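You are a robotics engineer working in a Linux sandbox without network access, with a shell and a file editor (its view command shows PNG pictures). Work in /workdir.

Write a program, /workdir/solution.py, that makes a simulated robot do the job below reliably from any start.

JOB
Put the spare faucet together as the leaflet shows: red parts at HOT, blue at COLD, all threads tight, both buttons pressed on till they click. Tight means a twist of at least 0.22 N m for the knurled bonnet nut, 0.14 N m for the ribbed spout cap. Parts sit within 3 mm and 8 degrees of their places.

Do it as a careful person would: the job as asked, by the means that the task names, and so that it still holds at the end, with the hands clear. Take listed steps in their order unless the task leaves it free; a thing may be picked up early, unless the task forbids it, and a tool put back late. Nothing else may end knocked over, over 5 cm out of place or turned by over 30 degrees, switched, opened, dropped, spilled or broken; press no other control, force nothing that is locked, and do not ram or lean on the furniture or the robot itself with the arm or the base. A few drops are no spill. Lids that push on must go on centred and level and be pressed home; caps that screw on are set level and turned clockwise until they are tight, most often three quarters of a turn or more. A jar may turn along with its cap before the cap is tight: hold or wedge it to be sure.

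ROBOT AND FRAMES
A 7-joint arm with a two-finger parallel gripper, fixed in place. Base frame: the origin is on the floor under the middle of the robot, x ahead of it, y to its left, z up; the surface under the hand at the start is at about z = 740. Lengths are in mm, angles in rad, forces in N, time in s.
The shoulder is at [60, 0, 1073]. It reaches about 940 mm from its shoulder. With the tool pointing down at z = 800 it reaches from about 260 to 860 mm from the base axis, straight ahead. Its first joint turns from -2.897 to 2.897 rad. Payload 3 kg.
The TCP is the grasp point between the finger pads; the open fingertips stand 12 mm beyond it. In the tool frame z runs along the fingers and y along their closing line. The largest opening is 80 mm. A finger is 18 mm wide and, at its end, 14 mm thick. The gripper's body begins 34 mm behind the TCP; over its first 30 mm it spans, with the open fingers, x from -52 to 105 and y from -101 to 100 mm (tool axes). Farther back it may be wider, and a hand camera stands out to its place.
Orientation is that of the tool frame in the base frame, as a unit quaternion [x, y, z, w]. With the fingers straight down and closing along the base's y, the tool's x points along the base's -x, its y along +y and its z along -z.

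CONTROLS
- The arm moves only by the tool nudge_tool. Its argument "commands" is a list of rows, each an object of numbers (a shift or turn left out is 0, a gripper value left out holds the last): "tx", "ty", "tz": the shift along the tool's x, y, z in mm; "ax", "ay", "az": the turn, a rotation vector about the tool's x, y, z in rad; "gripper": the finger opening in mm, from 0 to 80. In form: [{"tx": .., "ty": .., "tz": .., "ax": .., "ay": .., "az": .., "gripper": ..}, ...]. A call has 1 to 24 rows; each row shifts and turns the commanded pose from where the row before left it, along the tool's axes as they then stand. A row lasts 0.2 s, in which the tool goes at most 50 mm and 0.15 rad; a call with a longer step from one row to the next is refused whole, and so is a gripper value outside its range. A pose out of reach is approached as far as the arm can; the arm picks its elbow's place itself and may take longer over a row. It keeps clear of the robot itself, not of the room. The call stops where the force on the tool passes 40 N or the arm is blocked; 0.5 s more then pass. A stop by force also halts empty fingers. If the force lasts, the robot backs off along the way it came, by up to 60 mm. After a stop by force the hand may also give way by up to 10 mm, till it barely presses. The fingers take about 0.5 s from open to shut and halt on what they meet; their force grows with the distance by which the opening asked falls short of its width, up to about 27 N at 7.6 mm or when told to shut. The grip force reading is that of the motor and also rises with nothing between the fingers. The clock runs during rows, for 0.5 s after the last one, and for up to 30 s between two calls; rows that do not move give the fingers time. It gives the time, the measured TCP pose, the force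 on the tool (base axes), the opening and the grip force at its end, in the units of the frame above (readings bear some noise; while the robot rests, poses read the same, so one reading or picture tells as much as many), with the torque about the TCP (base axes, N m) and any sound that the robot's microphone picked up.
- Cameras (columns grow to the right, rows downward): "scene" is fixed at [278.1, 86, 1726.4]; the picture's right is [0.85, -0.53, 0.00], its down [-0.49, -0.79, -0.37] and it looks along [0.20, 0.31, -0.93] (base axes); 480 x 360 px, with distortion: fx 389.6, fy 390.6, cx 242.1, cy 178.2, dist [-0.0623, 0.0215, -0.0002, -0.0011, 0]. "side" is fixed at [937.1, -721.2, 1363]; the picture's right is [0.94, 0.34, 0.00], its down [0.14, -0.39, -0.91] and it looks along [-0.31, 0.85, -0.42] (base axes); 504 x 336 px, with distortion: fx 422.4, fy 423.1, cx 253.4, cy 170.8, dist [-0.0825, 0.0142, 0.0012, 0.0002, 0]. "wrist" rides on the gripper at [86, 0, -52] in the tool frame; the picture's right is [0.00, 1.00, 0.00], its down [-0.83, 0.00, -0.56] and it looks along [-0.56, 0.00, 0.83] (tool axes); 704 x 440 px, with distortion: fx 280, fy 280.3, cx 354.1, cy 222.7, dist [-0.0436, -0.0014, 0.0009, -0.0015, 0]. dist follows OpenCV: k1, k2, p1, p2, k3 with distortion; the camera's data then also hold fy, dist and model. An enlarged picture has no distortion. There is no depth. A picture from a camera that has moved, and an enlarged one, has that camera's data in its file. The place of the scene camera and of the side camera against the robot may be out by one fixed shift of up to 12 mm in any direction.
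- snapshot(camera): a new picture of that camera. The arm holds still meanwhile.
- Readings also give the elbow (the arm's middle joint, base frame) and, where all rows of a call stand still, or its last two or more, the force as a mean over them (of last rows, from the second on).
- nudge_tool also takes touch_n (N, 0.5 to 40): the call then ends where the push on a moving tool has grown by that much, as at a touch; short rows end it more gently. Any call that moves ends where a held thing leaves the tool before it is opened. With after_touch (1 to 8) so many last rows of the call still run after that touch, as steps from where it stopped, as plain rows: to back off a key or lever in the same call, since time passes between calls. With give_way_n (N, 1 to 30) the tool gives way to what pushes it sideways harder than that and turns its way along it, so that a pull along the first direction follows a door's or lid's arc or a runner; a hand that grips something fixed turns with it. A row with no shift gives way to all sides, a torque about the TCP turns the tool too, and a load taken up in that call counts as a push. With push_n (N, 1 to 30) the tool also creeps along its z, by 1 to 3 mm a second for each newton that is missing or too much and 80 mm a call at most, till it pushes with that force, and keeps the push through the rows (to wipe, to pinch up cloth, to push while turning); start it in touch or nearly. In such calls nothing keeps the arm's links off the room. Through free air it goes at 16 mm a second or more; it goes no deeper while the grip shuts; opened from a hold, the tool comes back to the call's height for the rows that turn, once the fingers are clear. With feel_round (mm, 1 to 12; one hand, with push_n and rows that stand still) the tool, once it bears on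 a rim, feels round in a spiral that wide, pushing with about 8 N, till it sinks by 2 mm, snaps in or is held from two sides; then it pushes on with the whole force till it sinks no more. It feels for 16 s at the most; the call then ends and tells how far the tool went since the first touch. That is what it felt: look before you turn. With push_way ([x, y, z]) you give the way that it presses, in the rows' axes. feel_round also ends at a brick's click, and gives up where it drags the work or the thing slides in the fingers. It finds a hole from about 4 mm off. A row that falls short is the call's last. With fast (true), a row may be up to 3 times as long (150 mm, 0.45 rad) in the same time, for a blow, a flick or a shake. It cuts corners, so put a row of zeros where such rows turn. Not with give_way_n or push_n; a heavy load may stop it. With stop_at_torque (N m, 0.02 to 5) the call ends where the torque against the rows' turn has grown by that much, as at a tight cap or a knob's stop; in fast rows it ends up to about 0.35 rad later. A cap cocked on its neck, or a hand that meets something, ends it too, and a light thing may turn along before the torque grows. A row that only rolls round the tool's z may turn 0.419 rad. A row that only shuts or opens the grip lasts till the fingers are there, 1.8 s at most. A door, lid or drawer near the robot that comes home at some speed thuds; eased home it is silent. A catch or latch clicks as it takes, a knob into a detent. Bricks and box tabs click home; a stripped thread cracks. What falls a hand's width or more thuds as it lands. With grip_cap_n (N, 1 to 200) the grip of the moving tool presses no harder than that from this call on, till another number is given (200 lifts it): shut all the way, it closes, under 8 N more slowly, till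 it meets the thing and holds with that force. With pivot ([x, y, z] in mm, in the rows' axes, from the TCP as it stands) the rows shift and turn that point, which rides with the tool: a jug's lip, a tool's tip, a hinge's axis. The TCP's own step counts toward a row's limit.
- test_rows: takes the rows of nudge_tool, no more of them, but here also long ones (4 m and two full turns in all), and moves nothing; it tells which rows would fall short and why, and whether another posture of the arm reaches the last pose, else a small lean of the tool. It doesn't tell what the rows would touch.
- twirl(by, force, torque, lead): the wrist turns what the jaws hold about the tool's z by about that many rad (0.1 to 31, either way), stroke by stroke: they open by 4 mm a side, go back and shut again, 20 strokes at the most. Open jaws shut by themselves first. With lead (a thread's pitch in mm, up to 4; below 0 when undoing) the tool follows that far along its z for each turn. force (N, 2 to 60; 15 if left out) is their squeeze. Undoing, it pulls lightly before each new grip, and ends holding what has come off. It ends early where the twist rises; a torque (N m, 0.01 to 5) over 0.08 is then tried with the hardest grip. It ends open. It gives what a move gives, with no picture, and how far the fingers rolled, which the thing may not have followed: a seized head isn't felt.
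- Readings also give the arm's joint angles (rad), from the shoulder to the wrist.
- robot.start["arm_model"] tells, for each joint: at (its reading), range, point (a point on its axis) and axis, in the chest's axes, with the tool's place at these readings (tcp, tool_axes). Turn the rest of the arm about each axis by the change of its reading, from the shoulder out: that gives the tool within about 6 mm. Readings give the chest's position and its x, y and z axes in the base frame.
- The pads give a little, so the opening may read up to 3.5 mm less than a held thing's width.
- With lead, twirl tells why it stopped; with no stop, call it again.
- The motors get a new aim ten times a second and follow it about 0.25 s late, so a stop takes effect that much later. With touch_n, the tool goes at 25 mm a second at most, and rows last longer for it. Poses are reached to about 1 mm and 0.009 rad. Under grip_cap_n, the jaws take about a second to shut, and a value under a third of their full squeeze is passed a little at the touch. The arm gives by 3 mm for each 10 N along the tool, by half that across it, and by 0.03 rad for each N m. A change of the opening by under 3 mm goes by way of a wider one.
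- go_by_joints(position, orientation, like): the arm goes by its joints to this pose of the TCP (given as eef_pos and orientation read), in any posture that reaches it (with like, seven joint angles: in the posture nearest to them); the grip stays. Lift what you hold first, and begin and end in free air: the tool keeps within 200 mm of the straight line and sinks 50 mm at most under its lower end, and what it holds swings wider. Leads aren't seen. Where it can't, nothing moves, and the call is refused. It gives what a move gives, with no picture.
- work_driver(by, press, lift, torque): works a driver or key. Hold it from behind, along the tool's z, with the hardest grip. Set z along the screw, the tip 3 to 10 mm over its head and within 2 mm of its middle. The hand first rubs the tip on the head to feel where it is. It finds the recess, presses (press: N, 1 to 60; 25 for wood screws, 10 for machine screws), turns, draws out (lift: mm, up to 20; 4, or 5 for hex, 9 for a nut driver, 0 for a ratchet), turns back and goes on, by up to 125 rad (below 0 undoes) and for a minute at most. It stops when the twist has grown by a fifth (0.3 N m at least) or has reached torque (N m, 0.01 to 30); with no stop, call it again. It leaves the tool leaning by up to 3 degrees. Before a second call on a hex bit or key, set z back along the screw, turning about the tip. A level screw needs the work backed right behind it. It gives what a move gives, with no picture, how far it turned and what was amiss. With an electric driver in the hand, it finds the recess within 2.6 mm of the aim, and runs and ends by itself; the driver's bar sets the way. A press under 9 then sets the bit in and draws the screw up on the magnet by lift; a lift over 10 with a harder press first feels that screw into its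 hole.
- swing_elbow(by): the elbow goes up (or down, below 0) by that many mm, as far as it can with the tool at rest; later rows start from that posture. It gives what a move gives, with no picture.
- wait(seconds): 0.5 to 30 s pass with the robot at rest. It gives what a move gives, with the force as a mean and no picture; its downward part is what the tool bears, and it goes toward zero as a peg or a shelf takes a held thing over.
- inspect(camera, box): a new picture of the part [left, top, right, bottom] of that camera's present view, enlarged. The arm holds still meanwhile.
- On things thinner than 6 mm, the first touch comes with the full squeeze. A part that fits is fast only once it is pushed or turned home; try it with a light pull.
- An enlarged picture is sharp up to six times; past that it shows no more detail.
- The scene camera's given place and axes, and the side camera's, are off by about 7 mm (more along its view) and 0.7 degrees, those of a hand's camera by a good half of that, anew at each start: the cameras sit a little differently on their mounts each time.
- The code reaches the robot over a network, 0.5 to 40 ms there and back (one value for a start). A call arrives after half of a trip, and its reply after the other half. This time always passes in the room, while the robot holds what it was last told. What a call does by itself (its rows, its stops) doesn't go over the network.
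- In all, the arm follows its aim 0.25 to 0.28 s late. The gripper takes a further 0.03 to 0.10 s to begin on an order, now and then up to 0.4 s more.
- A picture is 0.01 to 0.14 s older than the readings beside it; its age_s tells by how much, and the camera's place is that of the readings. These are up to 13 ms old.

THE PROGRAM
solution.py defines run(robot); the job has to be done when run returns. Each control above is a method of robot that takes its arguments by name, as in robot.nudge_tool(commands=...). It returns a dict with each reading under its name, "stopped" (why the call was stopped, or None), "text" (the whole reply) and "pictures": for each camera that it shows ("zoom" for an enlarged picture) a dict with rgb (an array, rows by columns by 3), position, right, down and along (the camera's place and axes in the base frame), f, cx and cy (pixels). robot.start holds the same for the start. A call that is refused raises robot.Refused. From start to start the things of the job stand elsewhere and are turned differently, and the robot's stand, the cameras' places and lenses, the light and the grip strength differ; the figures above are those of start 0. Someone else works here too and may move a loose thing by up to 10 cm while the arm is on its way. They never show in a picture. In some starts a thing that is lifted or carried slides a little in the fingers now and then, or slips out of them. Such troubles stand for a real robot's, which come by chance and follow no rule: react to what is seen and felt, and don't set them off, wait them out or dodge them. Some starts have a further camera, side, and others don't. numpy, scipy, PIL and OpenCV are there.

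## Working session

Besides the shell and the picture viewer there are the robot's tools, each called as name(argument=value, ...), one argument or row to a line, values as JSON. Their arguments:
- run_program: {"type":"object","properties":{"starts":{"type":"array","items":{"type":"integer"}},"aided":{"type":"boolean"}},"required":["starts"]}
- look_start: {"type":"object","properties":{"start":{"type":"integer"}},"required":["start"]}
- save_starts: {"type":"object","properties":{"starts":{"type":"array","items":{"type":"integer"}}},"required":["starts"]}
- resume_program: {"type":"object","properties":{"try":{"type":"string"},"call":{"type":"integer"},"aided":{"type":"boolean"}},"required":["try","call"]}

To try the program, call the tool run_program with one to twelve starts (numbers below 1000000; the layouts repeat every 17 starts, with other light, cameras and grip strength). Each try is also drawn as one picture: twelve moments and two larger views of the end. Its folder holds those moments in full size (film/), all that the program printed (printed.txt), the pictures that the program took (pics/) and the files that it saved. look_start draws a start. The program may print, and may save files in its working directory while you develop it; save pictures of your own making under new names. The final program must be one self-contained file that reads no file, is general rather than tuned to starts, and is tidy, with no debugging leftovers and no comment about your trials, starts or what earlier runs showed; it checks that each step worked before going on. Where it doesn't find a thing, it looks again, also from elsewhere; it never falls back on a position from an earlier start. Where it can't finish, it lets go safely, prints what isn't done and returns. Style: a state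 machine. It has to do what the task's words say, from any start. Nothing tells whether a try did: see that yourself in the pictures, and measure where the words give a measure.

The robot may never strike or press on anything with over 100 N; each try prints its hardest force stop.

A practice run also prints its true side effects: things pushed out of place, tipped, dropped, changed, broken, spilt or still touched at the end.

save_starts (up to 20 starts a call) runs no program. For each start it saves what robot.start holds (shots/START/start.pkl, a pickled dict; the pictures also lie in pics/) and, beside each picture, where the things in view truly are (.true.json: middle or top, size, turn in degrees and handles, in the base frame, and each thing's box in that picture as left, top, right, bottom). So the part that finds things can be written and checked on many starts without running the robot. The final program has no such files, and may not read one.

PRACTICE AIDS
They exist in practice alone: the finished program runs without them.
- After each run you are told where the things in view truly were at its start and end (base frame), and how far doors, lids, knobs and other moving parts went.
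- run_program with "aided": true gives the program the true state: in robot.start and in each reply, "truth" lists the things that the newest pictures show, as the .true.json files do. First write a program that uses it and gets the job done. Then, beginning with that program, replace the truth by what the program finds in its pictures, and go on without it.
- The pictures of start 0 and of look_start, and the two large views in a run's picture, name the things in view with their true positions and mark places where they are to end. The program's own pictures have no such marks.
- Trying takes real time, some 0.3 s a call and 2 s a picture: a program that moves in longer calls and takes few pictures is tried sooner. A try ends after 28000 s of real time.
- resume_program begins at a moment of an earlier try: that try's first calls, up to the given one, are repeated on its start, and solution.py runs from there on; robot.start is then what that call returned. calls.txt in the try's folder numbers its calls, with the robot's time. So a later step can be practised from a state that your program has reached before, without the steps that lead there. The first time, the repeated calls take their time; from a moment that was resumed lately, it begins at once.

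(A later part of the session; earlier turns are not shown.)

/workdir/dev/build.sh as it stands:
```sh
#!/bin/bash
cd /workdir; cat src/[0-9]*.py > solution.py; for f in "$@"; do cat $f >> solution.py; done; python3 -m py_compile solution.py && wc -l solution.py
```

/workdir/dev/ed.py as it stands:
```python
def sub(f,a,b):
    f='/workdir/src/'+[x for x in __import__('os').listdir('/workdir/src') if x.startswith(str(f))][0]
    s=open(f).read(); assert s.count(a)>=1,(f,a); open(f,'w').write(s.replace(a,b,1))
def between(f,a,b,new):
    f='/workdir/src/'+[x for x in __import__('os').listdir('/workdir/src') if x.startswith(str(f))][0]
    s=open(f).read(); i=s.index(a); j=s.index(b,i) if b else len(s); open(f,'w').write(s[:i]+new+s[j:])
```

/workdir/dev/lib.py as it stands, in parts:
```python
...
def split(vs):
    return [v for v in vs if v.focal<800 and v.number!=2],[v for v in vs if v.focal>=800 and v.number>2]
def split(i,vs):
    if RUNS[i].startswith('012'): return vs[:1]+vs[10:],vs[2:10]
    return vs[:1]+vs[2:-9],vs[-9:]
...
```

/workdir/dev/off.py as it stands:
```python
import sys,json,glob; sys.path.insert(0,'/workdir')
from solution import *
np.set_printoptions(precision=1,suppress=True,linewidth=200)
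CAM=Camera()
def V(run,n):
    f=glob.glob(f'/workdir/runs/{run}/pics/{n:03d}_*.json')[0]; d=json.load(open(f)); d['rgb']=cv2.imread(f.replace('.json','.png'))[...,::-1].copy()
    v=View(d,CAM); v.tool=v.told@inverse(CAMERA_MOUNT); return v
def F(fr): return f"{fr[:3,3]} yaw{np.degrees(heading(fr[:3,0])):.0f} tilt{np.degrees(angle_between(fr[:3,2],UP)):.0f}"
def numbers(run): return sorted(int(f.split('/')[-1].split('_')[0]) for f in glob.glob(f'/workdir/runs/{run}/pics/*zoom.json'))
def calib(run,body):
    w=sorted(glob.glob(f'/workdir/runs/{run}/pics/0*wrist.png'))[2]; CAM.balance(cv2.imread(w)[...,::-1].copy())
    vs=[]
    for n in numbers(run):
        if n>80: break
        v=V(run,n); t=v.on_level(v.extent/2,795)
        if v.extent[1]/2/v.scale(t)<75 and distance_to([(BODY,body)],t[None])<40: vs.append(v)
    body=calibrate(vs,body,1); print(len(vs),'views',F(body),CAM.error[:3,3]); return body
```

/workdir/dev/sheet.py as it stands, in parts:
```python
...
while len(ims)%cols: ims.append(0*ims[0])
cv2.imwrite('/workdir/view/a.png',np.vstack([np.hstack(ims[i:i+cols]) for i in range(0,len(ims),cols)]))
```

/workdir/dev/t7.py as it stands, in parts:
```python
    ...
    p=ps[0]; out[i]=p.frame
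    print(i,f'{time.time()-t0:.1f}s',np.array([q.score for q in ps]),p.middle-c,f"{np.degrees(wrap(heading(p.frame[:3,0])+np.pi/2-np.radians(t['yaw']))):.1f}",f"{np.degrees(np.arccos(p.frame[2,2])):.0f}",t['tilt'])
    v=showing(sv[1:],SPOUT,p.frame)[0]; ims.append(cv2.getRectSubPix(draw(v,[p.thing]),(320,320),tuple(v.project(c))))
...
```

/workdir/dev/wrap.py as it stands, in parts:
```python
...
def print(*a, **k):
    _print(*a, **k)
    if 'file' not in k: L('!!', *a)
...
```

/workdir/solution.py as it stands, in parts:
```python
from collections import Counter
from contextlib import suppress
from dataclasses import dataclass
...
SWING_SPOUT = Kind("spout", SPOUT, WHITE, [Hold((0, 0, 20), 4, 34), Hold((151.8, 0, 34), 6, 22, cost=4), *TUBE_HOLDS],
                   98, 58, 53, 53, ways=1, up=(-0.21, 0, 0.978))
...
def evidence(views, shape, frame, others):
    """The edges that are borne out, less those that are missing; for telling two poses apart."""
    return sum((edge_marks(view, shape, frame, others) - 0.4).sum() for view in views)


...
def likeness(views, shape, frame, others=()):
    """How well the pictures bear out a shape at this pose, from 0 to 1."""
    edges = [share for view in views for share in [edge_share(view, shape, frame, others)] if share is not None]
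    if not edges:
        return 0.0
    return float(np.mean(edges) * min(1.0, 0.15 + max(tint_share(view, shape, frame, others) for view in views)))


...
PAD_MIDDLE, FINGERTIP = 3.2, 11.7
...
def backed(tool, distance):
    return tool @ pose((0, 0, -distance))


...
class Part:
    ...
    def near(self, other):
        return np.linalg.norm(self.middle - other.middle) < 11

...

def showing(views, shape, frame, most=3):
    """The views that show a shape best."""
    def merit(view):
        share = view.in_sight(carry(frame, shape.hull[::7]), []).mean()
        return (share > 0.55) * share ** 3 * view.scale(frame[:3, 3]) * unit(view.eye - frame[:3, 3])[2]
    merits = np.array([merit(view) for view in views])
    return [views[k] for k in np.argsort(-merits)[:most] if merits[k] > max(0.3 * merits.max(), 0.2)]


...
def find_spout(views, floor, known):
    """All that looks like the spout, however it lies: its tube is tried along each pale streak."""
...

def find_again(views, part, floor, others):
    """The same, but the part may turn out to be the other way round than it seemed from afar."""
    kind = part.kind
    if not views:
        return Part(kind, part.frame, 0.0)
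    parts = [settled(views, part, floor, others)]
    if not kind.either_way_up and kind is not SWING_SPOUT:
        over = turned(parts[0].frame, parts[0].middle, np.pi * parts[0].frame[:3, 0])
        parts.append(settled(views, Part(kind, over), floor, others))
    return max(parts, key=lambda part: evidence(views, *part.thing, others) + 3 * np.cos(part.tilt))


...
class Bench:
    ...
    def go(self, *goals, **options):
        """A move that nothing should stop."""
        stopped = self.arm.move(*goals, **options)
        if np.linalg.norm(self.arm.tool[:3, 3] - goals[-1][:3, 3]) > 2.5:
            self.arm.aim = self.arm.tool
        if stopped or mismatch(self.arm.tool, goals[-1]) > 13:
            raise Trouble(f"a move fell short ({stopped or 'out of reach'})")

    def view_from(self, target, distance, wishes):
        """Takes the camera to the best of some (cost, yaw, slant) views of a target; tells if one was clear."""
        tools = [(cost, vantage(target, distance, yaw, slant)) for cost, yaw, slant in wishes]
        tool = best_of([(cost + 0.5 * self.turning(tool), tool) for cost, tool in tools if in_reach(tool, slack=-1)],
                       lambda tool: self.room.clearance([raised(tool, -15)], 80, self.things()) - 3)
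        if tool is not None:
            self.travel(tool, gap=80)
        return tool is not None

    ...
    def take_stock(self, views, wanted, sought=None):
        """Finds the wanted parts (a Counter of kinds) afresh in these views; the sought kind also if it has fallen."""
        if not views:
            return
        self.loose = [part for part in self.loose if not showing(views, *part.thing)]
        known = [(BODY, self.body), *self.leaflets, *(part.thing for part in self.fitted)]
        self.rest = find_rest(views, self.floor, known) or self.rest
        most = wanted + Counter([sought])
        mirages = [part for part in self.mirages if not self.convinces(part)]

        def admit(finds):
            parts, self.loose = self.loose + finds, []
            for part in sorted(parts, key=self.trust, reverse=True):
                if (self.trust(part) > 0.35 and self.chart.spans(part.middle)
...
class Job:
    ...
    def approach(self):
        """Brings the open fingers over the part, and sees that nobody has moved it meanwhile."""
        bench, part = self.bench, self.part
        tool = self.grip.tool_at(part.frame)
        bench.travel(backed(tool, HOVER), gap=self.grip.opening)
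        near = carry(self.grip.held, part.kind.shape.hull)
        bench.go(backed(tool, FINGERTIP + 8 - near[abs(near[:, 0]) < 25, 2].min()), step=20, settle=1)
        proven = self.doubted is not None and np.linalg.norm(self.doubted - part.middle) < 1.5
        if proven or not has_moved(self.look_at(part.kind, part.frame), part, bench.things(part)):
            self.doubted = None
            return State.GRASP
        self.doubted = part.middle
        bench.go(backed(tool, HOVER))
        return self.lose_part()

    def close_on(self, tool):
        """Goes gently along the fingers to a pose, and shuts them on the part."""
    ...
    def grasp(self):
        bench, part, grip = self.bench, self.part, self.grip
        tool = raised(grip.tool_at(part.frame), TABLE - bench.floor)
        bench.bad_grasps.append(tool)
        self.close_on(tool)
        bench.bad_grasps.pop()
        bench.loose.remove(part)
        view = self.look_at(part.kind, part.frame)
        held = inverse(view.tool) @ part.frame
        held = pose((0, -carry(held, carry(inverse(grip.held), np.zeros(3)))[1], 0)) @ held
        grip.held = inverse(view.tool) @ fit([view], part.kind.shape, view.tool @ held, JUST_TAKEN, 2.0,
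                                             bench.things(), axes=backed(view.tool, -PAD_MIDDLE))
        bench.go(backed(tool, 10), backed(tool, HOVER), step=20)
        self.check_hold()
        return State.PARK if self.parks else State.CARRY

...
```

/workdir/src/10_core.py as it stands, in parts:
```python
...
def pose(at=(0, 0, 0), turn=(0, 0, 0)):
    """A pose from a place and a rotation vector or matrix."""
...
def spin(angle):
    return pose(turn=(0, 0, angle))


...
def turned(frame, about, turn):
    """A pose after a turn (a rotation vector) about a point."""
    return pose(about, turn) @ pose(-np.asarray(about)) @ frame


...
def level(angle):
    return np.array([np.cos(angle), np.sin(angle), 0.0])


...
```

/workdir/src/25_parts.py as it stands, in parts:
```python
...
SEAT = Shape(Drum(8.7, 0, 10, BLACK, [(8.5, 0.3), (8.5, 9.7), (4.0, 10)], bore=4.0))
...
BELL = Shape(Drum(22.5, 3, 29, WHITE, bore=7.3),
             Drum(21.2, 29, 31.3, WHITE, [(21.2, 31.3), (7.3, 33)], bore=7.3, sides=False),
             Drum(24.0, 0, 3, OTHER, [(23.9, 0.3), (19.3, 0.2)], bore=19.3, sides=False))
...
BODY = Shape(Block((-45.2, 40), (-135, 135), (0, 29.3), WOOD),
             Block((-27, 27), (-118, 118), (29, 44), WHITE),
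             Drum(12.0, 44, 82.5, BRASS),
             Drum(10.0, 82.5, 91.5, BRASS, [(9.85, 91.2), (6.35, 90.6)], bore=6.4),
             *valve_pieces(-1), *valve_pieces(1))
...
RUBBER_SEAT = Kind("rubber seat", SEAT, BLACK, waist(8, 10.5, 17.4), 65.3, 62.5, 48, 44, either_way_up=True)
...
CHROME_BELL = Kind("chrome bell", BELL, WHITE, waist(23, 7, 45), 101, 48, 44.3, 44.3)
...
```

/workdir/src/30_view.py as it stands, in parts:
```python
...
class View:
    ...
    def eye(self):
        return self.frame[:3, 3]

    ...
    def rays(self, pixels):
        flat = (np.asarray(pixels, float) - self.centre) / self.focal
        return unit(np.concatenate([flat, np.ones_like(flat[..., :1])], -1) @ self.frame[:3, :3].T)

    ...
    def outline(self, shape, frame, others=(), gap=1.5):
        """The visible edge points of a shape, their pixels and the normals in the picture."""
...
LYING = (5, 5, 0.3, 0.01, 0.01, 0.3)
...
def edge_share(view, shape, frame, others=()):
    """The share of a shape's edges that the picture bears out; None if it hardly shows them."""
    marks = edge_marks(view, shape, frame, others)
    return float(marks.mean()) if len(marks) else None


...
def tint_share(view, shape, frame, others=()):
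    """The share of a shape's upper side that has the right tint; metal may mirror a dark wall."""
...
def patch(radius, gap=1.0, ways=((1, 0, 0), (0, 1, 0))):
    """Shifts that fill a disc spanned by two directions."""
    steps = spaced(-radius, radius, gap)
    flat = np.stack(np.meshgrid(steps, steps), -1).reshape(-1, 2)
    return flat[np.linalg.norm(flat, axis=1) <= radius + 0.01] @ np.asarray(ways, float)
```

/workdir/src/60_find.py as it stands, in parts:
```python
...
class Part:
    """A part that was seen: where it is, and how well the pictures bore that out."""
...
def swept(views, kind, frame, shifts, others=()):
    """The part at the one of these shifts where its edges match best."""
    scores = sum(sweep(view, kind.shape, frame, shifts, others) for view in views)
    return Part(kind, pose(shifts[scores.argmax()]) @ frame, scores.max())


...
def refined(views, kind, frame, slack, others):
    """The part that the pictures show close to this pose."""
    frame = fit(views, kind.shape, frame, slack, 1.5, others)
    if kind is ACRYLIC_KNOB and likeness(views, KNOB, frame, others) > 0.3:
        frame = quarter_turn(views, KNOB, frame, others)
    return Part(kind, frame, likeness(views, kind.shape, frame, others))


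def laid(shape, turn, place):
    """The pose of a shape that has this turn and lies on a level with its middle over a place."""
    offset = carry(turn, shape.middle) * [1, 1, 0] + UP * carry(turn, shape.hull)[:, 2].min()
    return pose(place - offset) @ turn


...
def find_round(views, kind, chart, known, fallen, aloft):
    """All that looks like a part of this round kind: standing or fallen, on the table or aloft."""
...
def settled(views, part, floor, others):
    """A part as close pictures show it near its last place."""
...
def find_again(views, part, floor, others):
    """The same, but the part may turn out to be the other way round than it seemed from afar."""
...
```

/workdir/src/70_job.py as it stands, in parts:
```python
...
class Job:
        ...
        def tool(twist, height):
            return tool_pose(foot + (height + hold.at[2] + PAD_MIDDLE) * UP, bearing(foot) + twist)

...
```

```bash
cd /workdir && cat >> dev/off.py <<'E'
def draw(vs,things,others=(),w=440):
    ims=[]
    for v in vs:
        im=np.clip(v.rgb[...,::-1]*1.5,0,255).astype(np.uint8).copy()
        for t in things:
            for p in v.outline(*t,others)[1]: cv2.circle(im,tuple(int(x) for x in p),2,(0,0,255),-1)
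        ims.append(cv2.resize(im,(w,w*5//8),interpolation=cv2.INTER_AREA))
    return np.hstack(ims)
E
python3 - <<'E'
exec(open('/workdir/dev/off.py').read())
run='035_start3412'; body=calib(run,pose((610,255,740))); fl=body[2,3]
wide=[V(run,n) for n in (247,249,252)]; vs=[V(run,n) for n in (254,256,260)]
bell=settled(wide,Part(CHROME_BELL,pose((515,34,fl))),fl,[]); O=[bell.thing]
print('wide finds',[(F(p.frame),round(p.score,2)) for p in sorted(find_round(wide,RUBBER_SEAT,type('C',(),dict(body=body,spans=lambda s,p,m=0:np.ones(len(p),bool)))(),[(BODY,body),bell.thing],True,False),key=lambda p:-p.score)[:4]])
best=[]
for yaw in np.arange(36)*np.pi/36:
    p=swept(vs,RUBBER_SEAT,laid(SEAT,spin(yaw)@pose(turn=(0,np.pi/2,0)),np.array([526,1,fl])),patch(9,0.7),O)
    q=refined(vs,RUBBER_SEAT,p.frame,LYING,O); best.append(q); print(round(np.degrees(yaw)),round(p.score),round(q.score,2),end=' | ')
print()
for q in sorted(best,key=lambda p:-p.score)[:2][::-1]:
    print(F(q.frame),round(q.score,2),[(round(edge_share(v,*q.thing,O) or 0,2),round(tint_share(v,*q.thing,O),2)) for v in vs+wide])
cv2.imwrite('view/a.png',draw(vs,[q.thing],O))
E
```

```text
14 views [610.5 255.1 739.8] yaw-0 tilt0 [-2.7 -0.   2.7]
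wide finds [('[531.9   6.3 748.5] yaw33 tilt90', 0.5), ('[ 503.9 -184.2  748.5] yaw169 tilt90', 0.41), ('[555.4 276.7 748.5] yaw1 tilt90', 0.41), ('[838.8  24.9 748.5] yaw-85 tilt90', 0.34)]
0 33 0.31 | 5 39 0.27 | 10 38 0.35 | 15 41 0.33 | 20 44 0.35 | 25 45 0.42 | 30 44 0.37 | 35 44 0.4 | 40 46 0.4 | 45 42 0.29 | 50 41 0.37 | 55 35 0.32 | 60 34 0.34 | 65 31 0.31 | 70 28 0.33 | 75 26 0.33 | 80 30 0.34 | 85 34 0.36 | 90 39 0.34 | 95 44 0.33 | 100 47 0.35 | 105 49 0.34 | 110 51 0.32 | 115 53 0.37 | 120 53 0.36 | 125 53 0.36 | 130 52 0.35 | 135 47 0.35 | 140 41 0.34 | 145 37 0.36 | 150 38 0.31 | 155 41 0.33 | 160 35 0.31 | 165 33 0.29 | 170 32 0.32 | 175 32 0.28 | 
[524.    1.2 748.6] yaw35 tilt90 0.4 [(0.31, 0.91), (0.57, 0.82), (0.33, 0.83), (0.4, 0.98), (0.28, 1.0), (0.5, 0.98)]
[525.7   2.9 748.6] yaw30 tilt90 0.42 [(0.43, 0.91), (0.43, 0.53), (0.4, 0.86), (0.3, 0.98), (0.42, 0.98), (0.29, 0.98)]
```

View /workdir/view/a.png

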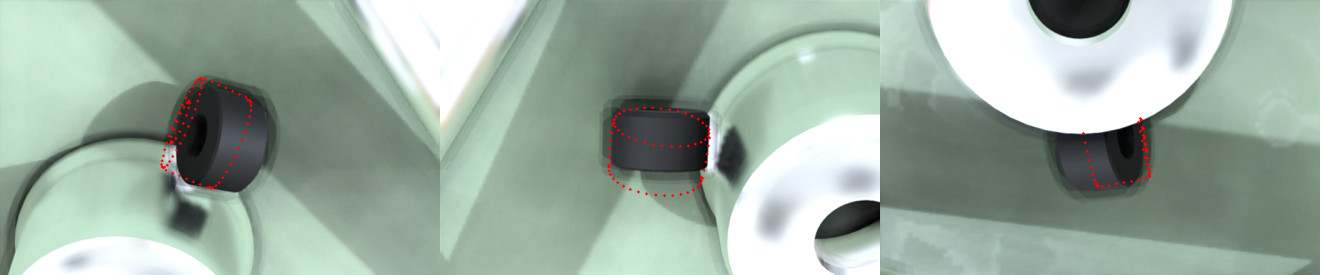

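```bash
cd /workdir && python3 - <<'E'
exec(open('/workdir/dev/off.py').read())
import time
run='035_start3412'; body=calib(run,pose((610,255,740))); fl=body[2,3]
wide=[V(run,n) for n in (247,249,252)]; NS=numbers(run)
bell=settled(wide,Part(CHROME_BELL,pose((515,34,fl))),fl,[]); O=[bell.thing,(BODY,body),(BELL,pose((530,251,fl)))]
def tri(vs):
    A=0;b=0
    for v in vs:
        r=v.rays(v.extent/2); P=np.eye(3)-np.outer(r,r); A=A+P; b=b+P@v.eye
    return np.linalg.solve(A,b)
for n,yaws in ((254,(33,10,55,120)),(272,(33,)),(290,(0,90)),(305,(0,90)),(324,(0,90,None)),(426,(0,90,None)),(536,(0,None)),(563,(30,))):
    vs=[V(run,k) for k in NS[NS.index(n):NS.index(n)+3]]; t=tri(vs)
    for yaw in yaws:
        p=Part(RUBBER_SEAT,laid(SEAT,pose() if yaw is None else spin(np.radians(yaw))@pose(turn=(0,np.pi/2,0)),np.array([*t[:2],fl])))
        t0=time.time(); q=find_again(vs,p,fl,O)
        ls=[settled(vs,Part(p.kind,turned(p.frame,p.middle,0.4*level(a))),fl,O) for a in np.arange(8)*np.pi/4]
        b=max(ls,key=lambda p:p.score); c=settled(vs,b,fl,O)
        print(n,t,yaw,round(q.score,2),'->',F(b.frame),round(b.score,2),round(c.score,2),f'{time.time()-t0:.1f}s')
E
```

```text
14 views [610.5 255.1 739.8] yaw-0 tilt0 [-2.7 -0.   2.7]
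254 [527.8   3.9 748.4] 33 0.44 -> [523.8   1.3 747.6] yaw45 tilt69 0.78 0.78 1.3s
254 [527.8   3.9 748.4] 10 0.37 -> [524.8   2.6 747.8] yaw6 tilt67 0.46 0.47 1.2s
254 [527.8   3.9 748.4] 55 0.36 -> [524.5   0.6 747.1] yaw80 tilt69 0.57 0.78 1.2s
254 [527.8   3.9 748.4] 120 0.38 -> [531.4  -2.5 749.7] yaw-1 tilt103 0.41 0.42 1.2s
272 [527.7   3.5 745. ] 33 0.54 -> [523.6   1.1 747.2] yaw-3 tilt72 0.65 0.65 1.5s
290 [560.  242.  757.2] 0 0.07 -> [563.8 241.4 746. ] yaw46 tilt73 0.09 0.09 2.3s
290 [560.  242.  757.2] 90 0.02 -> [552.8 238.7 749.2] yaw-144 tilt103 0.04 0.04 2.3s
305 [537.6  15.8 748.2] 0 0.05 -> [527.8  11.4 748.1] yaw-58 tilt79 0.29 0.29 1.3s
305 [537.6  15.8 748.2] 90 0.05 -> [530.4  13.1 747.1] yaw132 tilt75 0.09 0.02 1.2s
324 [430.9 -31.4 757.3] 0 0.15 -> [420.7 -34.4 747.5] yaw-41 tilt73 0.29 0.29 1.1s
324 [430.9 -31.4 757.3] 90 0.22 -> [430.8 -40.6 749.7] yaw-127 tilt109 0.27 0.31 1.1s
324 [430.9 -31.4 757.3] None 0.2 -> [422.6 -30.9 739.6] yaw14 tilt28 0.27 0.27 1.1s
426 [ 689.  -285.1  748.6] 0 0.39 -> [ 685.8 -290.1  748.9] yaw-178 tilt115 0.47 0.46 1.1s
426 [ 689.  -285.1  748.6] 90 0.34 -> [ 689.5 -293.8  746.2] yaw128 tilt71 0.4 0.39 1.1s
426 [ 689.  -285.1  748.6] None 0.46 -> [ 691.9 -290.7  740.4] yaw24 tilt21 0.51 0.52 1.1s
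536 [ 690.  -290.9  744.6] 0 0.43 -> [ 688.7 -289.3  746.3] yaw83 tilt88 0.45 0.46 1.1s
536 [ 690.  -290.9  744.6] None 0.47 -> [ 690.3 -290.1  741. ] yaw0 tilt13 0.49 0.52 1.1s
563 [536.8  13.1 748.6] 30 0.37 -> [527.1   3.7 749.5] yaw149 tilt102 0.43 0.43 1.2s
```

```bash
cd /workdir && python3 - <<'E'
exec(open('dev/ed.py').read())
sub('10', "from contextlib import suppress", "from contextlib import contextmanager, suppress")
sub('60', '''def showing(views, shape, frame, most=3):
    """The views that show a shape best."""''', '''def showing(views, shape, frame, most=3, least_share=0.55):
    """The views that show a shape best."""''')
sub('60', "return (share > 0.55) * share", "return (share > least_share) * share")
sub('60', '''def find_again(views, part, floor, others):
    """The same, but the part may turn out to be the other way round than it seemed from afar."""''',
'''def leaning(views, part, floor, others):
    """The same for a part that may lean on something, and so be tilted any way."""
    for _ in range(2):
        frames = [turned(part.frame, part.middle, 0.4 * level(yaw)) for yaw in np.arange(8) * np.pi / 4]
        part = max((settled(views, Part(part.kind, frame), floor, others) for frame in [part.frame, *frames]),
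                   key=lambda part: part.score)
    return part


def find_again(views, part, floor, others):
    """A part from close by, where it may turn out to lie otherwise than it seemed from afar."""''')
sub('60', '''    return max(parts, key=lambda part: evidence(views, *part.thing, others) + 3 * np.cos(part.tilt))
''', '''    best = max(parts, key=lambda part: evidence(views, *part.thing, others) + 3 * np.cos(part.tilt))
    if 0.2 < best.score < 0.56 and len(views) > 1 and kind is not SWING_SPOUT:
        tilted = leaning(views, best, floor, others)
        if tilted.score > max(0.62, best.score + 0.15):
            return tilted
    return best
''')
sub('65', "if not showing(views, *part.thing)]\n        known", "if not showing(views, *part.thing, least_share=0.9)]\n        known")
sub('65', '''    def view_from(self, target, distance, wishes):''', '''    @contextmanager
    def coming_in(self, tool):
        """Notes the pose of a grasp as a bad one if there is trouble on the way to it."""
        try:
            yield
        except Trouble:
            self.bad_grasps.append(tool)
            raise

    def view_from(self, target, distance, wishes):''')
sub('70', '''        bench.go(backed(tool, FINGERTIP + 8 - near[abs(near[:, 0]) < 25, 2].min()), step=20, settle=1)
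''', '''        with bench.coming_in(tool):
            bench.go(backed(tool, FINGERTIP + 8 - near[abs(near[:, 0]) < 25, 2].min()), step=20, settle=1)
''')
sub('70', '''        bench.bad_grasps.append(tool)
        self.close_on(tool)
        bench.bad_grasps.pop()
''', '''        with bench.coming_in(tool):
            self.close_on(tool)
''')
E
dev/build.sh; awk 'length>120{print FILENAME": "FNR": "length}' solution.py
python3 - <<'E'
exec(open('/workdir/dev/off.py').read())
import time
run='035_start3412'; body=calib(run,pose((610,255,740))); fl=body[2,3]
wide=[V(run,n) for n in (247,249,252)]; NS=numbers(run)
bell=settled(wide,Part(CHROME_BELL,pose((515,34,fl))),fl,[]); O=[bell.thing,(BODY,body),(BELL,pose((530,251,fl)))]
def tri(vs):
    A=0;b=0
    for v in vs:
        r=v.rays(v.extent/2); P=np.eye(3)-np.outer(r,r); A=A+P; b=b+P@v.eye
    return np.linalg.solve(A,b)
for n,yaws in ((254,(33,10,55,120)),(272,(33,)),(324,(90,None)),(426,(0,90,None)),(536,(0,None)),(563,(30,))):
    vs=[V(run,k) for k in NS[NS.index(n):NS.index(n)+3]]; t=tri(vs)
    for yaw in yaws:
        p=Part(RUBBER_SEAT,laid(SEAT,pose() if yaw is None else spin(np.radians(yaw))@pose(turn=(0,np.pi/2,0)),np.array([*t[:2],fl])))
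        t0=time.time(); q=find_again(vs,p,fl,O)
        print(n,yaw,F(q.frame),round(q.score,2),f'{time.time()-t0:.1f}s')
run='035_start51726'; body=calib(run,pose((610,255,740)))
vs=[V(run,n) for n in (189,191,193)]; sp=max(find_spout(vs,740,[]),key=lambda p:p.score)
for ns in ((189,191,193),(220,223,225),(248,251,253),(279,281,283)):
    vs=[V(run,n) for n in ns]; print(ns,round(likeness(vs,*sp.thing),2),len(showing(vs,*sp.thing)),len(showing(vs,*sp.thing,least_share=0.9)),len(find_spout(vs,740,[])))
E
```

```text
2435 solution.py
14 views [610.5 255.1 739.8] yaw-0 tilt0 [-2.7 -0.   2.7]
254 33 [523.7   1.1 747.5] yaw34 tilt70 0.79 2.5s
254 10 [523.8   1.2 747.5] yaw-24 tilt70 0.78 2.4s
254 55 [523.8   1.3 747.5] yaw16 tilt69 0.78 2.4s
254 120 [531.3  -2.4 748.1] yaw-59 tilt93 0.38 2.2s
272 33 [522.8   0.1 748.4] yaw34 tilt81 0.54 2.3s
324 90 [423.6 -39.9 748.6] yaw-85 tilt93 0.22 2.1s
324 None [422.5 -33.8 739.8] yaw-0 tilt0 0.2 0.1s
426 0 [ 683.2 -288.4  748.7] yaw177 tilt91 0.39 2.1s
426 90 [ 689.7 -290.7  748.8] yaw-94 tilt92 0.34 2.0s
426 None [ 691.5 -290.3  739.8] yaw-0 tilt0 0.46 2.1s
536 0 [ 688.6 -289.8  747.4] yaw-4 tilt88 0.43 2.1s
536 None [ 691.3 -289.3  739.8] yaw0 tilt0 0.47 2.0s
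563 30 [523.9   1.6 747.1] yaw3 tilt68 0.74 2.3s
14 views [609.5 254.6 739.7] yaw0 tilt0 [ 3.6 -1.7  1.2]
(189, 191, 193) 0.84 3 3 8
(220, 223, 225) 0.76 1 0 0
(248, 251, 253) 0.65 2 0 0
(279, 281, 283) 0.66 2 0 0
```

```bash
cd /workdir && cp solution.py dev/final_v2.py; md5sum solution.py; rm -rf runs/035_start341[3-6]/pics
```

```text
1d9c21f156781cbb4a39f06d4fd4c44c  solution.py
```

run_program(
  starts=[5112,5129,5101,5111,5107,5115],
)

```text
start 5112: the program ran to its end; ended at 1233 s after 746 calls; force stops 0; side effects: none; picture: runs/036_start5112/film.png
truly, at the start (base frame, mm): rubber seat middle [494.0, 453.0, 745.0], turned -9.0 degrees; red cartridge middle [689.0, 114.0, 763.0], turned -163.0 degrees; chrome bell middle [530.0, 251.0, 757.0], turned 144.0 degrees; acrylic knob middle [328.0, 397.0, 751.0], turned 158.0 degrees; rubber seat middle [329.0, 197.0, 748.0], turned -12.0 degrees; blue cartridge middle [427.0, 401.0, 763.0], turned 76.0 degrees; chrome bell middle [515.0, 34.0, 757.0], turned 167.0 degrees; acrylic knob middle [439.0, 113.0, 751.0], turned -29.0 degrees; brass diverter middle [504.0, 486.0, 755.0], turned -73.0 degrees; nylon ring middle [350.0, 495.0, 744.0], turned -164.0 degrees; swing spout middle [391.0, 205.0, 761.0], turned 114.0 degrees; knurled bonnet nut middle [610.0, 457.0, 747.0], turned 87.0 degrees; red button middle [537.0, 446.0, 747.0], turned -49.0 degrees; knurled bonnet nut middle [663.0, -63.0, 747.0], turned -28.0 degrees; blue button middle [579.0, -90.0, 747.0], turned 138.0 degrees; ribbed spout cap middle [492.0, 385.0, 751.0], turned 136.0 degrees
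truly, at the end (base frame, mm): rubber seat middle [610.0, 356.0, 789.0], turned -24.0 degrees; red cartridge middle [610.0, 357.0, 817.0], turned -170.0 degrees; chrome bell middle [610.0, 357.0, 801.0], turned 144.0 degrees; acrylic knob middle [610.0, 153.0, 829.0], turned 90.0 degrees; blue cartridge middle [610.0, 153.0, 817.0], turned 0.0 degrees; chrome bell middle [610.0, 153.0, 801.0], turned -178.0 degrees; acrylic knob middle [610.0, 357.0, 829.0], turned 9.0 degrees; brass diverter middle [610.0, 255.0, 823.0], turned -103.0 degrees; nylon ring middle [610.0, 255.0, 789.0], turned 168.0 degrees; swing spout middle [536.0, 256.0, 824.0], turned -91.0 degrees; knurled bonnet nut middle [610.0, 357.0, 806.0], turned 76.0 degrees; red button middle [610.0, 357.0, 841.0], turned -64.0 degrees; knurled bonnet nut middle [610.0, 153.0, 806.0], turned -26.0 degrees; blue button middle [610.0, 153.0, 842.0], turned 169.0 degrees; ribbed spout cap middle [610.0, 255.0, 836.0], turned 122.0 degrees; wooden spout rest middle [410.0, 254.0, 760.0], turned 0.0 degrees
The faucet is put together.

start 5129: the program ran to its end; ended at 1297 s after 811 calls; force stops 1, the hardest at 40 N; side effects: none; picture: runs/036_start5129/film.png
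truly, at the start (base frame, mm): rubber seat middle [494.0, 453.0, 745.0], turned -9.0 degrees; red cartridge middle [689.0, 114.0, 763.0], turned -163.0 degrees; chrome bell middle [530.0, 251.0, 757.0], turned 144.0 degrees; acrylic knob middle [328.0, 397.0, 751.0], turned 158.0 degrees; rubber seat middle [329.0, 197.0, 748.0], turned -12.0 degrees; blue cartridge middle [427.0, 401.0, 763.0], turned 76.0 degrees; chrome bell middle [515.0, 34.0, 757.0], turned 167.0 degrees; acrylic knob middle [439.0, 113.0, 751.0], turned -29.0 degrees; brass diverter middle [504.0, 486.0, 755.0], turned -73.0 degrees; nylon ring middle [350.0, 495.0, 744.0], turned -164.0 degrees; swing spout middle [391.0, 205.0, 761.0], turned 114.0 degrees; knurled bonnet nut middle [610.0, 457.0, 747.0], turned 87.0 degrees; red button middle [537.0, 446.0, 747.0], turned -49.0 degrees; knurled bonnet nut middle [663.0, -63.0, 747.0], turned -28.0 degrees; blue button middle [579.0, -90.0, 747.0], turned 138.0 degrees; ribbed spout cap middle [492.0, 385.0, 751.0], turned 136.0 degrees
truly, at the end (base frame, mm): rubber seat middle [610.0, 357.0, 789.0], turned -23.0 degrees; red cartridge middle [610.0, 357.0, 817.0], turned 179.0 degrees; chrome bell middle [609.0, 153.0, 801.0], turned 130.0 degrees; acrylic knob middle [609.0, 153.0, 829.0], turned 88.0 degrees; blue cartridge middle [610.0, 153.0, 817.0], turned 0.0 degrees; chrome bell middle [609.0, 357.0, 801.0], turned -162.0 degrees; acrylic knob middle [610.0, 357.0, 829.0], turned -1.0 degrees; brass diverter middle [610.0, 255.0, 823.0], turned -103.0 degrees; nylon ring middle [610.0, 255.0, 789.0], turned 165.0 degrees; swing spout middle [536.0, 255.0, 824.0], turned -90.0 degrees; knurled bonnet nut middle [610.0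, 153.0, 806.0], turned 45.0 degrees; red button middle [610.0, 357.0, 841.0], turned -65.0 degrees; knurled bonnet nut middle [610.0, 357.0, 806.0], turned 9.0 degrees; blue button middle [610.0, 153.0, 842.0], turned 168.0 degrees; ribbed spout cap middle [610.0, 255.0, 836.0], turned 121.0 degrees; wooden spout rest middle [410.0, 254.0, 760.0], turned 0.0 degrees
The faucet is put together.

start 5101: the program ran to its end; ended at 1139 s after 756 calls; force stops 1, the hardest at 40 N; side effects: none; picture: runs/036_start5101/film.png
truly, at the start (base frame, mm): rubber seat middle [383.0, 785.0, 745.0], turned 51.0 degrees; red cartridge middle [225.0, 303.0, 763.0], turned 123.0 degrees; chrome bell middle [276.0, 690.0, 757.0], turned -103.0 degrees; acrylic knob middle [152.0, 509.0, 751.0], turned 26.0 degrees; rubber seat middle [473.0, 293.0, 745.0], turned 30.0 degrees; blue cartridge middle [37.0, 508.0, 763.0], turned -77.0 degrees; chrome bell middle [548.0, 418.0, 757.0], turned -96.0 degrees; acrylic knob middle [245.0, 514.0, 751.0], turned 144.0 degrees; brass diverter middle [132.0, 565.0, 755.0], turned -150.0 degrees; nylon ring middle [336.0, 465.0, 744.0], turned 46.0 degrees; swing spout middle [279.0, 459.0, 759.0], turned -148.0 degrees; knurled bonnet nut middle [216.0, 626.0, 747.0], turned 4.0 degrees; red button middle [90.0, 424.0, 747.0], turned -49.0 degrees; knurled bonnet nut middle [449.0, 191.0, 747.0], turned 24.0 degrees; blue button middle [383.0, 377.0, 747.0], turned -48.0 degrees; ribbed spout cap middle [370.0, 677.0, 751.0], turned -57.0 degrees
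truly, at the end (base frame, mm): rubber seat middle [464.0, 469.0, 789.0], turned 165.0 degrees; red cartridge middle [321.0, 613.0, 817.0], turned 135.0 degrees; chrome bell middle [321.0, 612.0, 801.0], turned -99.0 degrees; acrylic knob middle [321.0, 613.0, 829.0], turned -46.0 degrees; rubber seat middle [321.0, 613.0, 789.0], turned 56.0 degrees; blue cartridge middle [465.0, 469.0, 817.0], turned -136.0 degrees; chrome bell middle [464.0, 470.0, 801.0], turned -82.0 degrees; acrylic knob middle [465.0, 470.0, 829.0], turned 135.0 degrees; brass diverter middle [392.0, 541.0, 823.0], turned 180.0 degrees; nylon ring middle [392.0, 541.0, 789.0], turned 30.0 degrees; swing spout middle [340.0, 489.0, 824.0], turned -46.0 degrees; knurled bonnet nut middle [321.0, 613.0, 806.0], turned -23.0 degrees; red button middle [321.0, 613.0, 842.0], turned -71.0 degrees; knurled bonnet nut middle [464.0, 469.0, 806.0], turned 30.0 degrees; blue button middle [465.0, 469.0, 841.0], turned -49.0 degrees; ribbed spout cap middle [392.0, 541.0, 836.0], turned -56.0 degrees
The faucet is put together.

start 5111: the program ran to its end; ended at 1201 s after 644 calls; force stops 1, the hardest at 40 N; side effects: mixer cold nut on the floor; picture: runs/036_start5111/film.png
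truly, at the start (base frame, mm): rubber seat middle [71.0, 617.0, 745.0], turned -55.0 degrees; red cartridge middle [243.0, 364.0, 763.0], turned 149.0 degrees; chrome bell middle [313.0, 826.0, 757.0], turned 31.0 degrees; acrylic knob middle [214.0, 780.0, 751.0], turned -176.0 degrees; rubber seat middle [604.0, 381.0, 745.0], turned 26.0 degrees; blue cartridge middle [46.0, 572.0, 763.0], turned 75.0 degrees; chrome bell middle [424.0, 215.0, 757.0], turned -67.0 degrees; acrylic knob middle [525.0, 457.0, 751.0], turned 4.0 degrees; brass diverter middle [427.0, 409.0, 755.0], turned -85.0 degrees; nylon ring middle [171.0, 457.0, 744.0], turned -140.0 degrees; swing spout middle [168.0, 595.0, 754.0], turned -157.0 degrees; knurled bonnet nut middle [451.0, 694.0, 747.0], turned 106.0 degrees; red button middle [98.0, 651.0, 747.0], turned 103.0 degrees; knurled bonnet nut middle [309.0, 408.0, 747.0], turned -93.0 degrees; blue button middle [639.0, 449.0, 747.0], turned 137.0 degrees; ribbed spout cap middle [505.0, 345.0, 751.0], turned 142.0 degrees
truly, at the end (base frame, mm): red cartridge middle [320.0, 683.0, 817.0], turned 116.0 degrees; chrome bell middle [313.0, 826.0, 757.0], turned 31.0 degrees; acrylic knob middle [214.0, 780.0, 751.0], turned -176.0 degrees; rubber seat middle [321.0, 683.0, 789.0], turned 55.0 degrees; blue cartridge middle [465.0, 540.0, 818.0], turned 44.0 degrees; chrome bell middle [424.0, 215.0, 757.0], turned -67.0 degrees; acrylic knob middle [525.0, 457.0, 751.0], turned 4.0 degrees; brass diverter middle [427.0, 409.0, 755.0], turned -85.0 degrees; nylon ring middle [171.0, 457.0, 744.0], turned -140.0 degrees; swing spout middle [168.0, 595.0, 754.0], turned -157.0 degrees; knurled bonnet nut middle [321.0, 683.0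, 806.0], turned 102.0 degrees; red button middle [98.0, 651.0, 747.0], turned 103.0 degrees; knurled bonnet nut middle [1033.0, 317.0, 7.0], turned -77.0 degrees; blue button middle [639.0, 449.0, 747.0], turned 137.0 degrees; ribbed spout cap middle [505.0, 345.0, 751.0], turned 142.0 degrees; wooden spout rest middle [267.0, 540.0, 760.0], turned 46.0 degrees
CARRY: a move fell short (stopped in row 9: the held thing left the tool; the commanded pose is now the measured one)
CHECK: the bonnet nut is not on its post
SEARCH: no bonnet nut is to be found
Not done: bonnet nut on the COLD post; chrome bell on the HOT post; chrome bell on the COLD post; acrylic knob on the HOT post; acrylic knob on the COLD post; red button on the HOT post; blue button on the COLD post; diverter on the middle post; nylon ring on the middle post; spout on the middle post; spout cap on the middle post

start 5107: the program ran to its end; ended at 990 s after 674 calls; force stops 0; side effects: none; picture: runs/036_start5107/film.png
truly, at the start (base frame, mm): rubber seat middle [177.0, 699.0, 745.0], turned -62.0 degrees; red cartridge middle [206.0, 380.0, 763.0], turned 58.0 degrees; chrome bell middle [139.0, 782.0, 757.0], turned -128.0 degrees; acrylic knob middle [253.0, 573.0, 751.0], turned -49.0 degrees; rubber seat middle [418.0, 439.0, 745.0], turned 52.0 degrees; blue cartridge middle [-19.0, 630.0, 763.0], turned 35.0 degrees; chrome bell middle [500.0, 411.0, 757.0], turned 28.0 degrees; acrylic knob middle [548.0, 518.0, 751.0], turned 177.0 degrees; brass diverter middle [335.0, 473.0, 755.0], turned -93.0 degrees; nylon ring middle [55.0, 592.0, 744.0], turned 163.0 degrees; swing spout middle [234.0, 493.0, 783.0], turned 47.0 degrees; knurled bonnet nut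 middle [137.0, 474.0, 747.0], turned -125.0 degrees; red button middle [115.0, 555.0, 747.0], turned -136.0 degrees; knurled bonnet nut middle [497.0, 575.0, 747.0], turned 88.0 degrees; blue button middle [371.0, 405.0, 747.0], turned -124.0 degrees; ribbed spout cap middle [460.0, 635.0, 751.0], turned 65.0 degrees
truly, at the end (base frame, mm): rubber seat middle [250.0, 754.0, 789.0], turned -67.0 degrees; red cartridge middle [250.0, 754.0, 817.0], turned 43.0 degrees; chrome bell middle [250.0, 753.0, 801.0], turned -142.0 degrees; acrylic knob middle [250.0, 754.0, 829.0], turned -47.0 degrees; rubber seat middle [393.0, 610.0, 789.0], turned 68.0 degrees; blue cartridge middle [393.0, 610.0, 817.0], turned -45.0 degrees; chrome bell middle [393.0, 610.0, 801.0], turned 43.0 degrees; acrylic knob middle [394.0, 610.0, 829.0], turned -136.0 degrees; brass diverter middle [322.0, 682.0, 823.0], turned -81.0 degrees; nylon ring middle [322.0, 683.0, 789.0], turned 117.0 degrees; swing spout middle [269.0, 631.0, 824.0], turned -45.0 degrees; knurled bonnet nut middle [394.0, 611.0, 806.0], turned -151.0 degrees; red button middle [250.0, 754.0, 841.0], turned -151.0 degrees; knurled bonnet nut middle [250.0, 754.0, 806.0], turned 92.0 degrees; blue button middle [393.0, 610.0, 841.0], turned -108.0 degrees; ribbed spout cap middle [322.0, 682.0, 836.0], turned 80.0 degrees
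The faucet is put together.

start 5115: the program ran to its end; ended at 1027 s after 680 calls; force stops 1, the hardest at 40 N; side effects: none; picture: runs/036_start5115/film.png
truly, at the start (base frame, mm): rubber seat middle [604.0, 425.0, 745.0], turned -109.0 degrees; red cartridge middle [603.0, 60.0, 763.0], turned -122.0 degrees; chrome bell middle [781.0, 355.0, 757.0], turned 72.0 degrees; acrylic knob middle [530.0, 333.0, 751.0], turned 178.0 degrees; rubber seat middle [451.0, 163.0, 745.0], turned 123.0 degrees; blue cartridge middle [639.0, 363.0, 763.0], turned -49.0 degrees; chrome bell middle [790.0, -154.0, 757.0], turned 11.0 degrees; acrylic knob middle [688.0, -35.0, 751.0], turned 70.0 degrees; brass diverter middle [560.0, 19.0, 755.0], turned 151.0 degrees; nylon ring middle [444.0, -157.0, 744.0], turned 135.0 degrees; swing spout middle [490.0, 230.0, 771.0], turned -99.0 degrees; knurled bonnet nut middle [582.0, 147.0, 747.0], turned 129.0 degrees; red button middle [813.0, 424.0, 747.0], turned 46.0 degrees; knurled bonnet nut middle [579.0, -90.0, 747.0], turned -69.0 degrees; blue button middle [461.0, -12.0, 747.0], turned 90.0 degrees; ribbed spout cap middle [795.0, 102.0, 751.0], turned -165.0 degrees
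truly, at the end (base frame, mm): red cartridge middle [710.0, 257.0, 817.0], turned -90.0 degrees; chrome bell middle [710.0, 257.0, 801.0], turned 57.0 degrees; acrylic knob middle [711.0, 257.0, 829.0], turned -180.0 degrees; rubber seat middle [710.0, 257.0, 789.0], turned 123.0 degrees; blue cartridge middle [710.0, 54.0, 817.0], turned -91.0 degrees; chrome bell middle [710.0, 53.0, 801.0], turned 25.0 degrees; acrylic knob middle [710.0, 53.0, 829.0], turned 90.0 degrees; brass diverter middle [710.0, 155.0, 823.0], turned 167.0 degrees; nylon ring middle [710.0, 155.0, 789.0], turned 164.0 degrees; swing spout middle [636.0, 155.0, 824.0], turned -90.0 degrees; knurled bonnet nut middle [710.0, 53.0, 806.0], turned 104.0 degrees; red button middle [710.0, 257.0, 841.0], turned 32.0 degrees; knurled bonnet nut middle [710.0, 257.0, 806.0], turned -47.0 degrees; blue button middle [710.0, 54.0, 841.0], turned 90.0 degrees; ribbed spout cap middle [710.0, 155.0, 836.0], turned -165.0 degrees; wooden spout rest middle [510.0, 154.0, 760.0], turned 0.0 degrees
The faucet is put together.
```

```bash
cd /workdir && grep -n wait runs/036_start5111/calls.txt; python3 - <<'E'
exec(open('/workdir/dev/off.py').read())
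run='036_start5111'
calls=[l.split() for l in open(f'runs/{run}/calls.txt')]
w=[i for i,c in enumerate(calls) if c[3]=='wait'][0]
k=sum(c[3]=='inspect' for c in calls[:w]); NS=numbers(run); print(calls[w-5:w+2])
sel=NS[k-2:k+7]
ims=[]
for n in sel:
    v=V(run,n); print(n,v.tool[:3,3],end='; ')
    im=cv2.resize(v.rgb[...,::-1],(288,180),interpolation=cv2.INTER_AREA); cv2.putText(im,str(n),(3,12),0,0.4,(0,0,255)); ims.append(im)
cv2.imwrite('view/a.png',np.vstack([np.hstack(ims[i:i+3]) for i in range(0,9,3)]))
E
```

```text
276:276 474.1 s wait
[['271', '467.8', 's', 'nudge_tool'], ['272', '468.7', 's', 'nudge_tool'], ['273', '468.8', 's', 'inspect'], ['274', '470.2', 's', 'nudge_tool'], ['275', '473.0', 's', 'nudge_tool'], ['276', '474.1', 's', 'wait'], ['277', '475.0', 's', 'nudge_tool']]
302 [311.  408.6 773.4]; 308 [308.4 407.7 755.1]; 315 [464.8 539.2 910.7]; 317 [459.1 537.3 922.9]; 319 [463.5 545.7 921.6]; 322 [469.5 538.  922.5]; 324 [473.6 537.2 963.4]; 326 [464.8 552.  963.8]; 330 [452.9 536.8 963.3]; 
```

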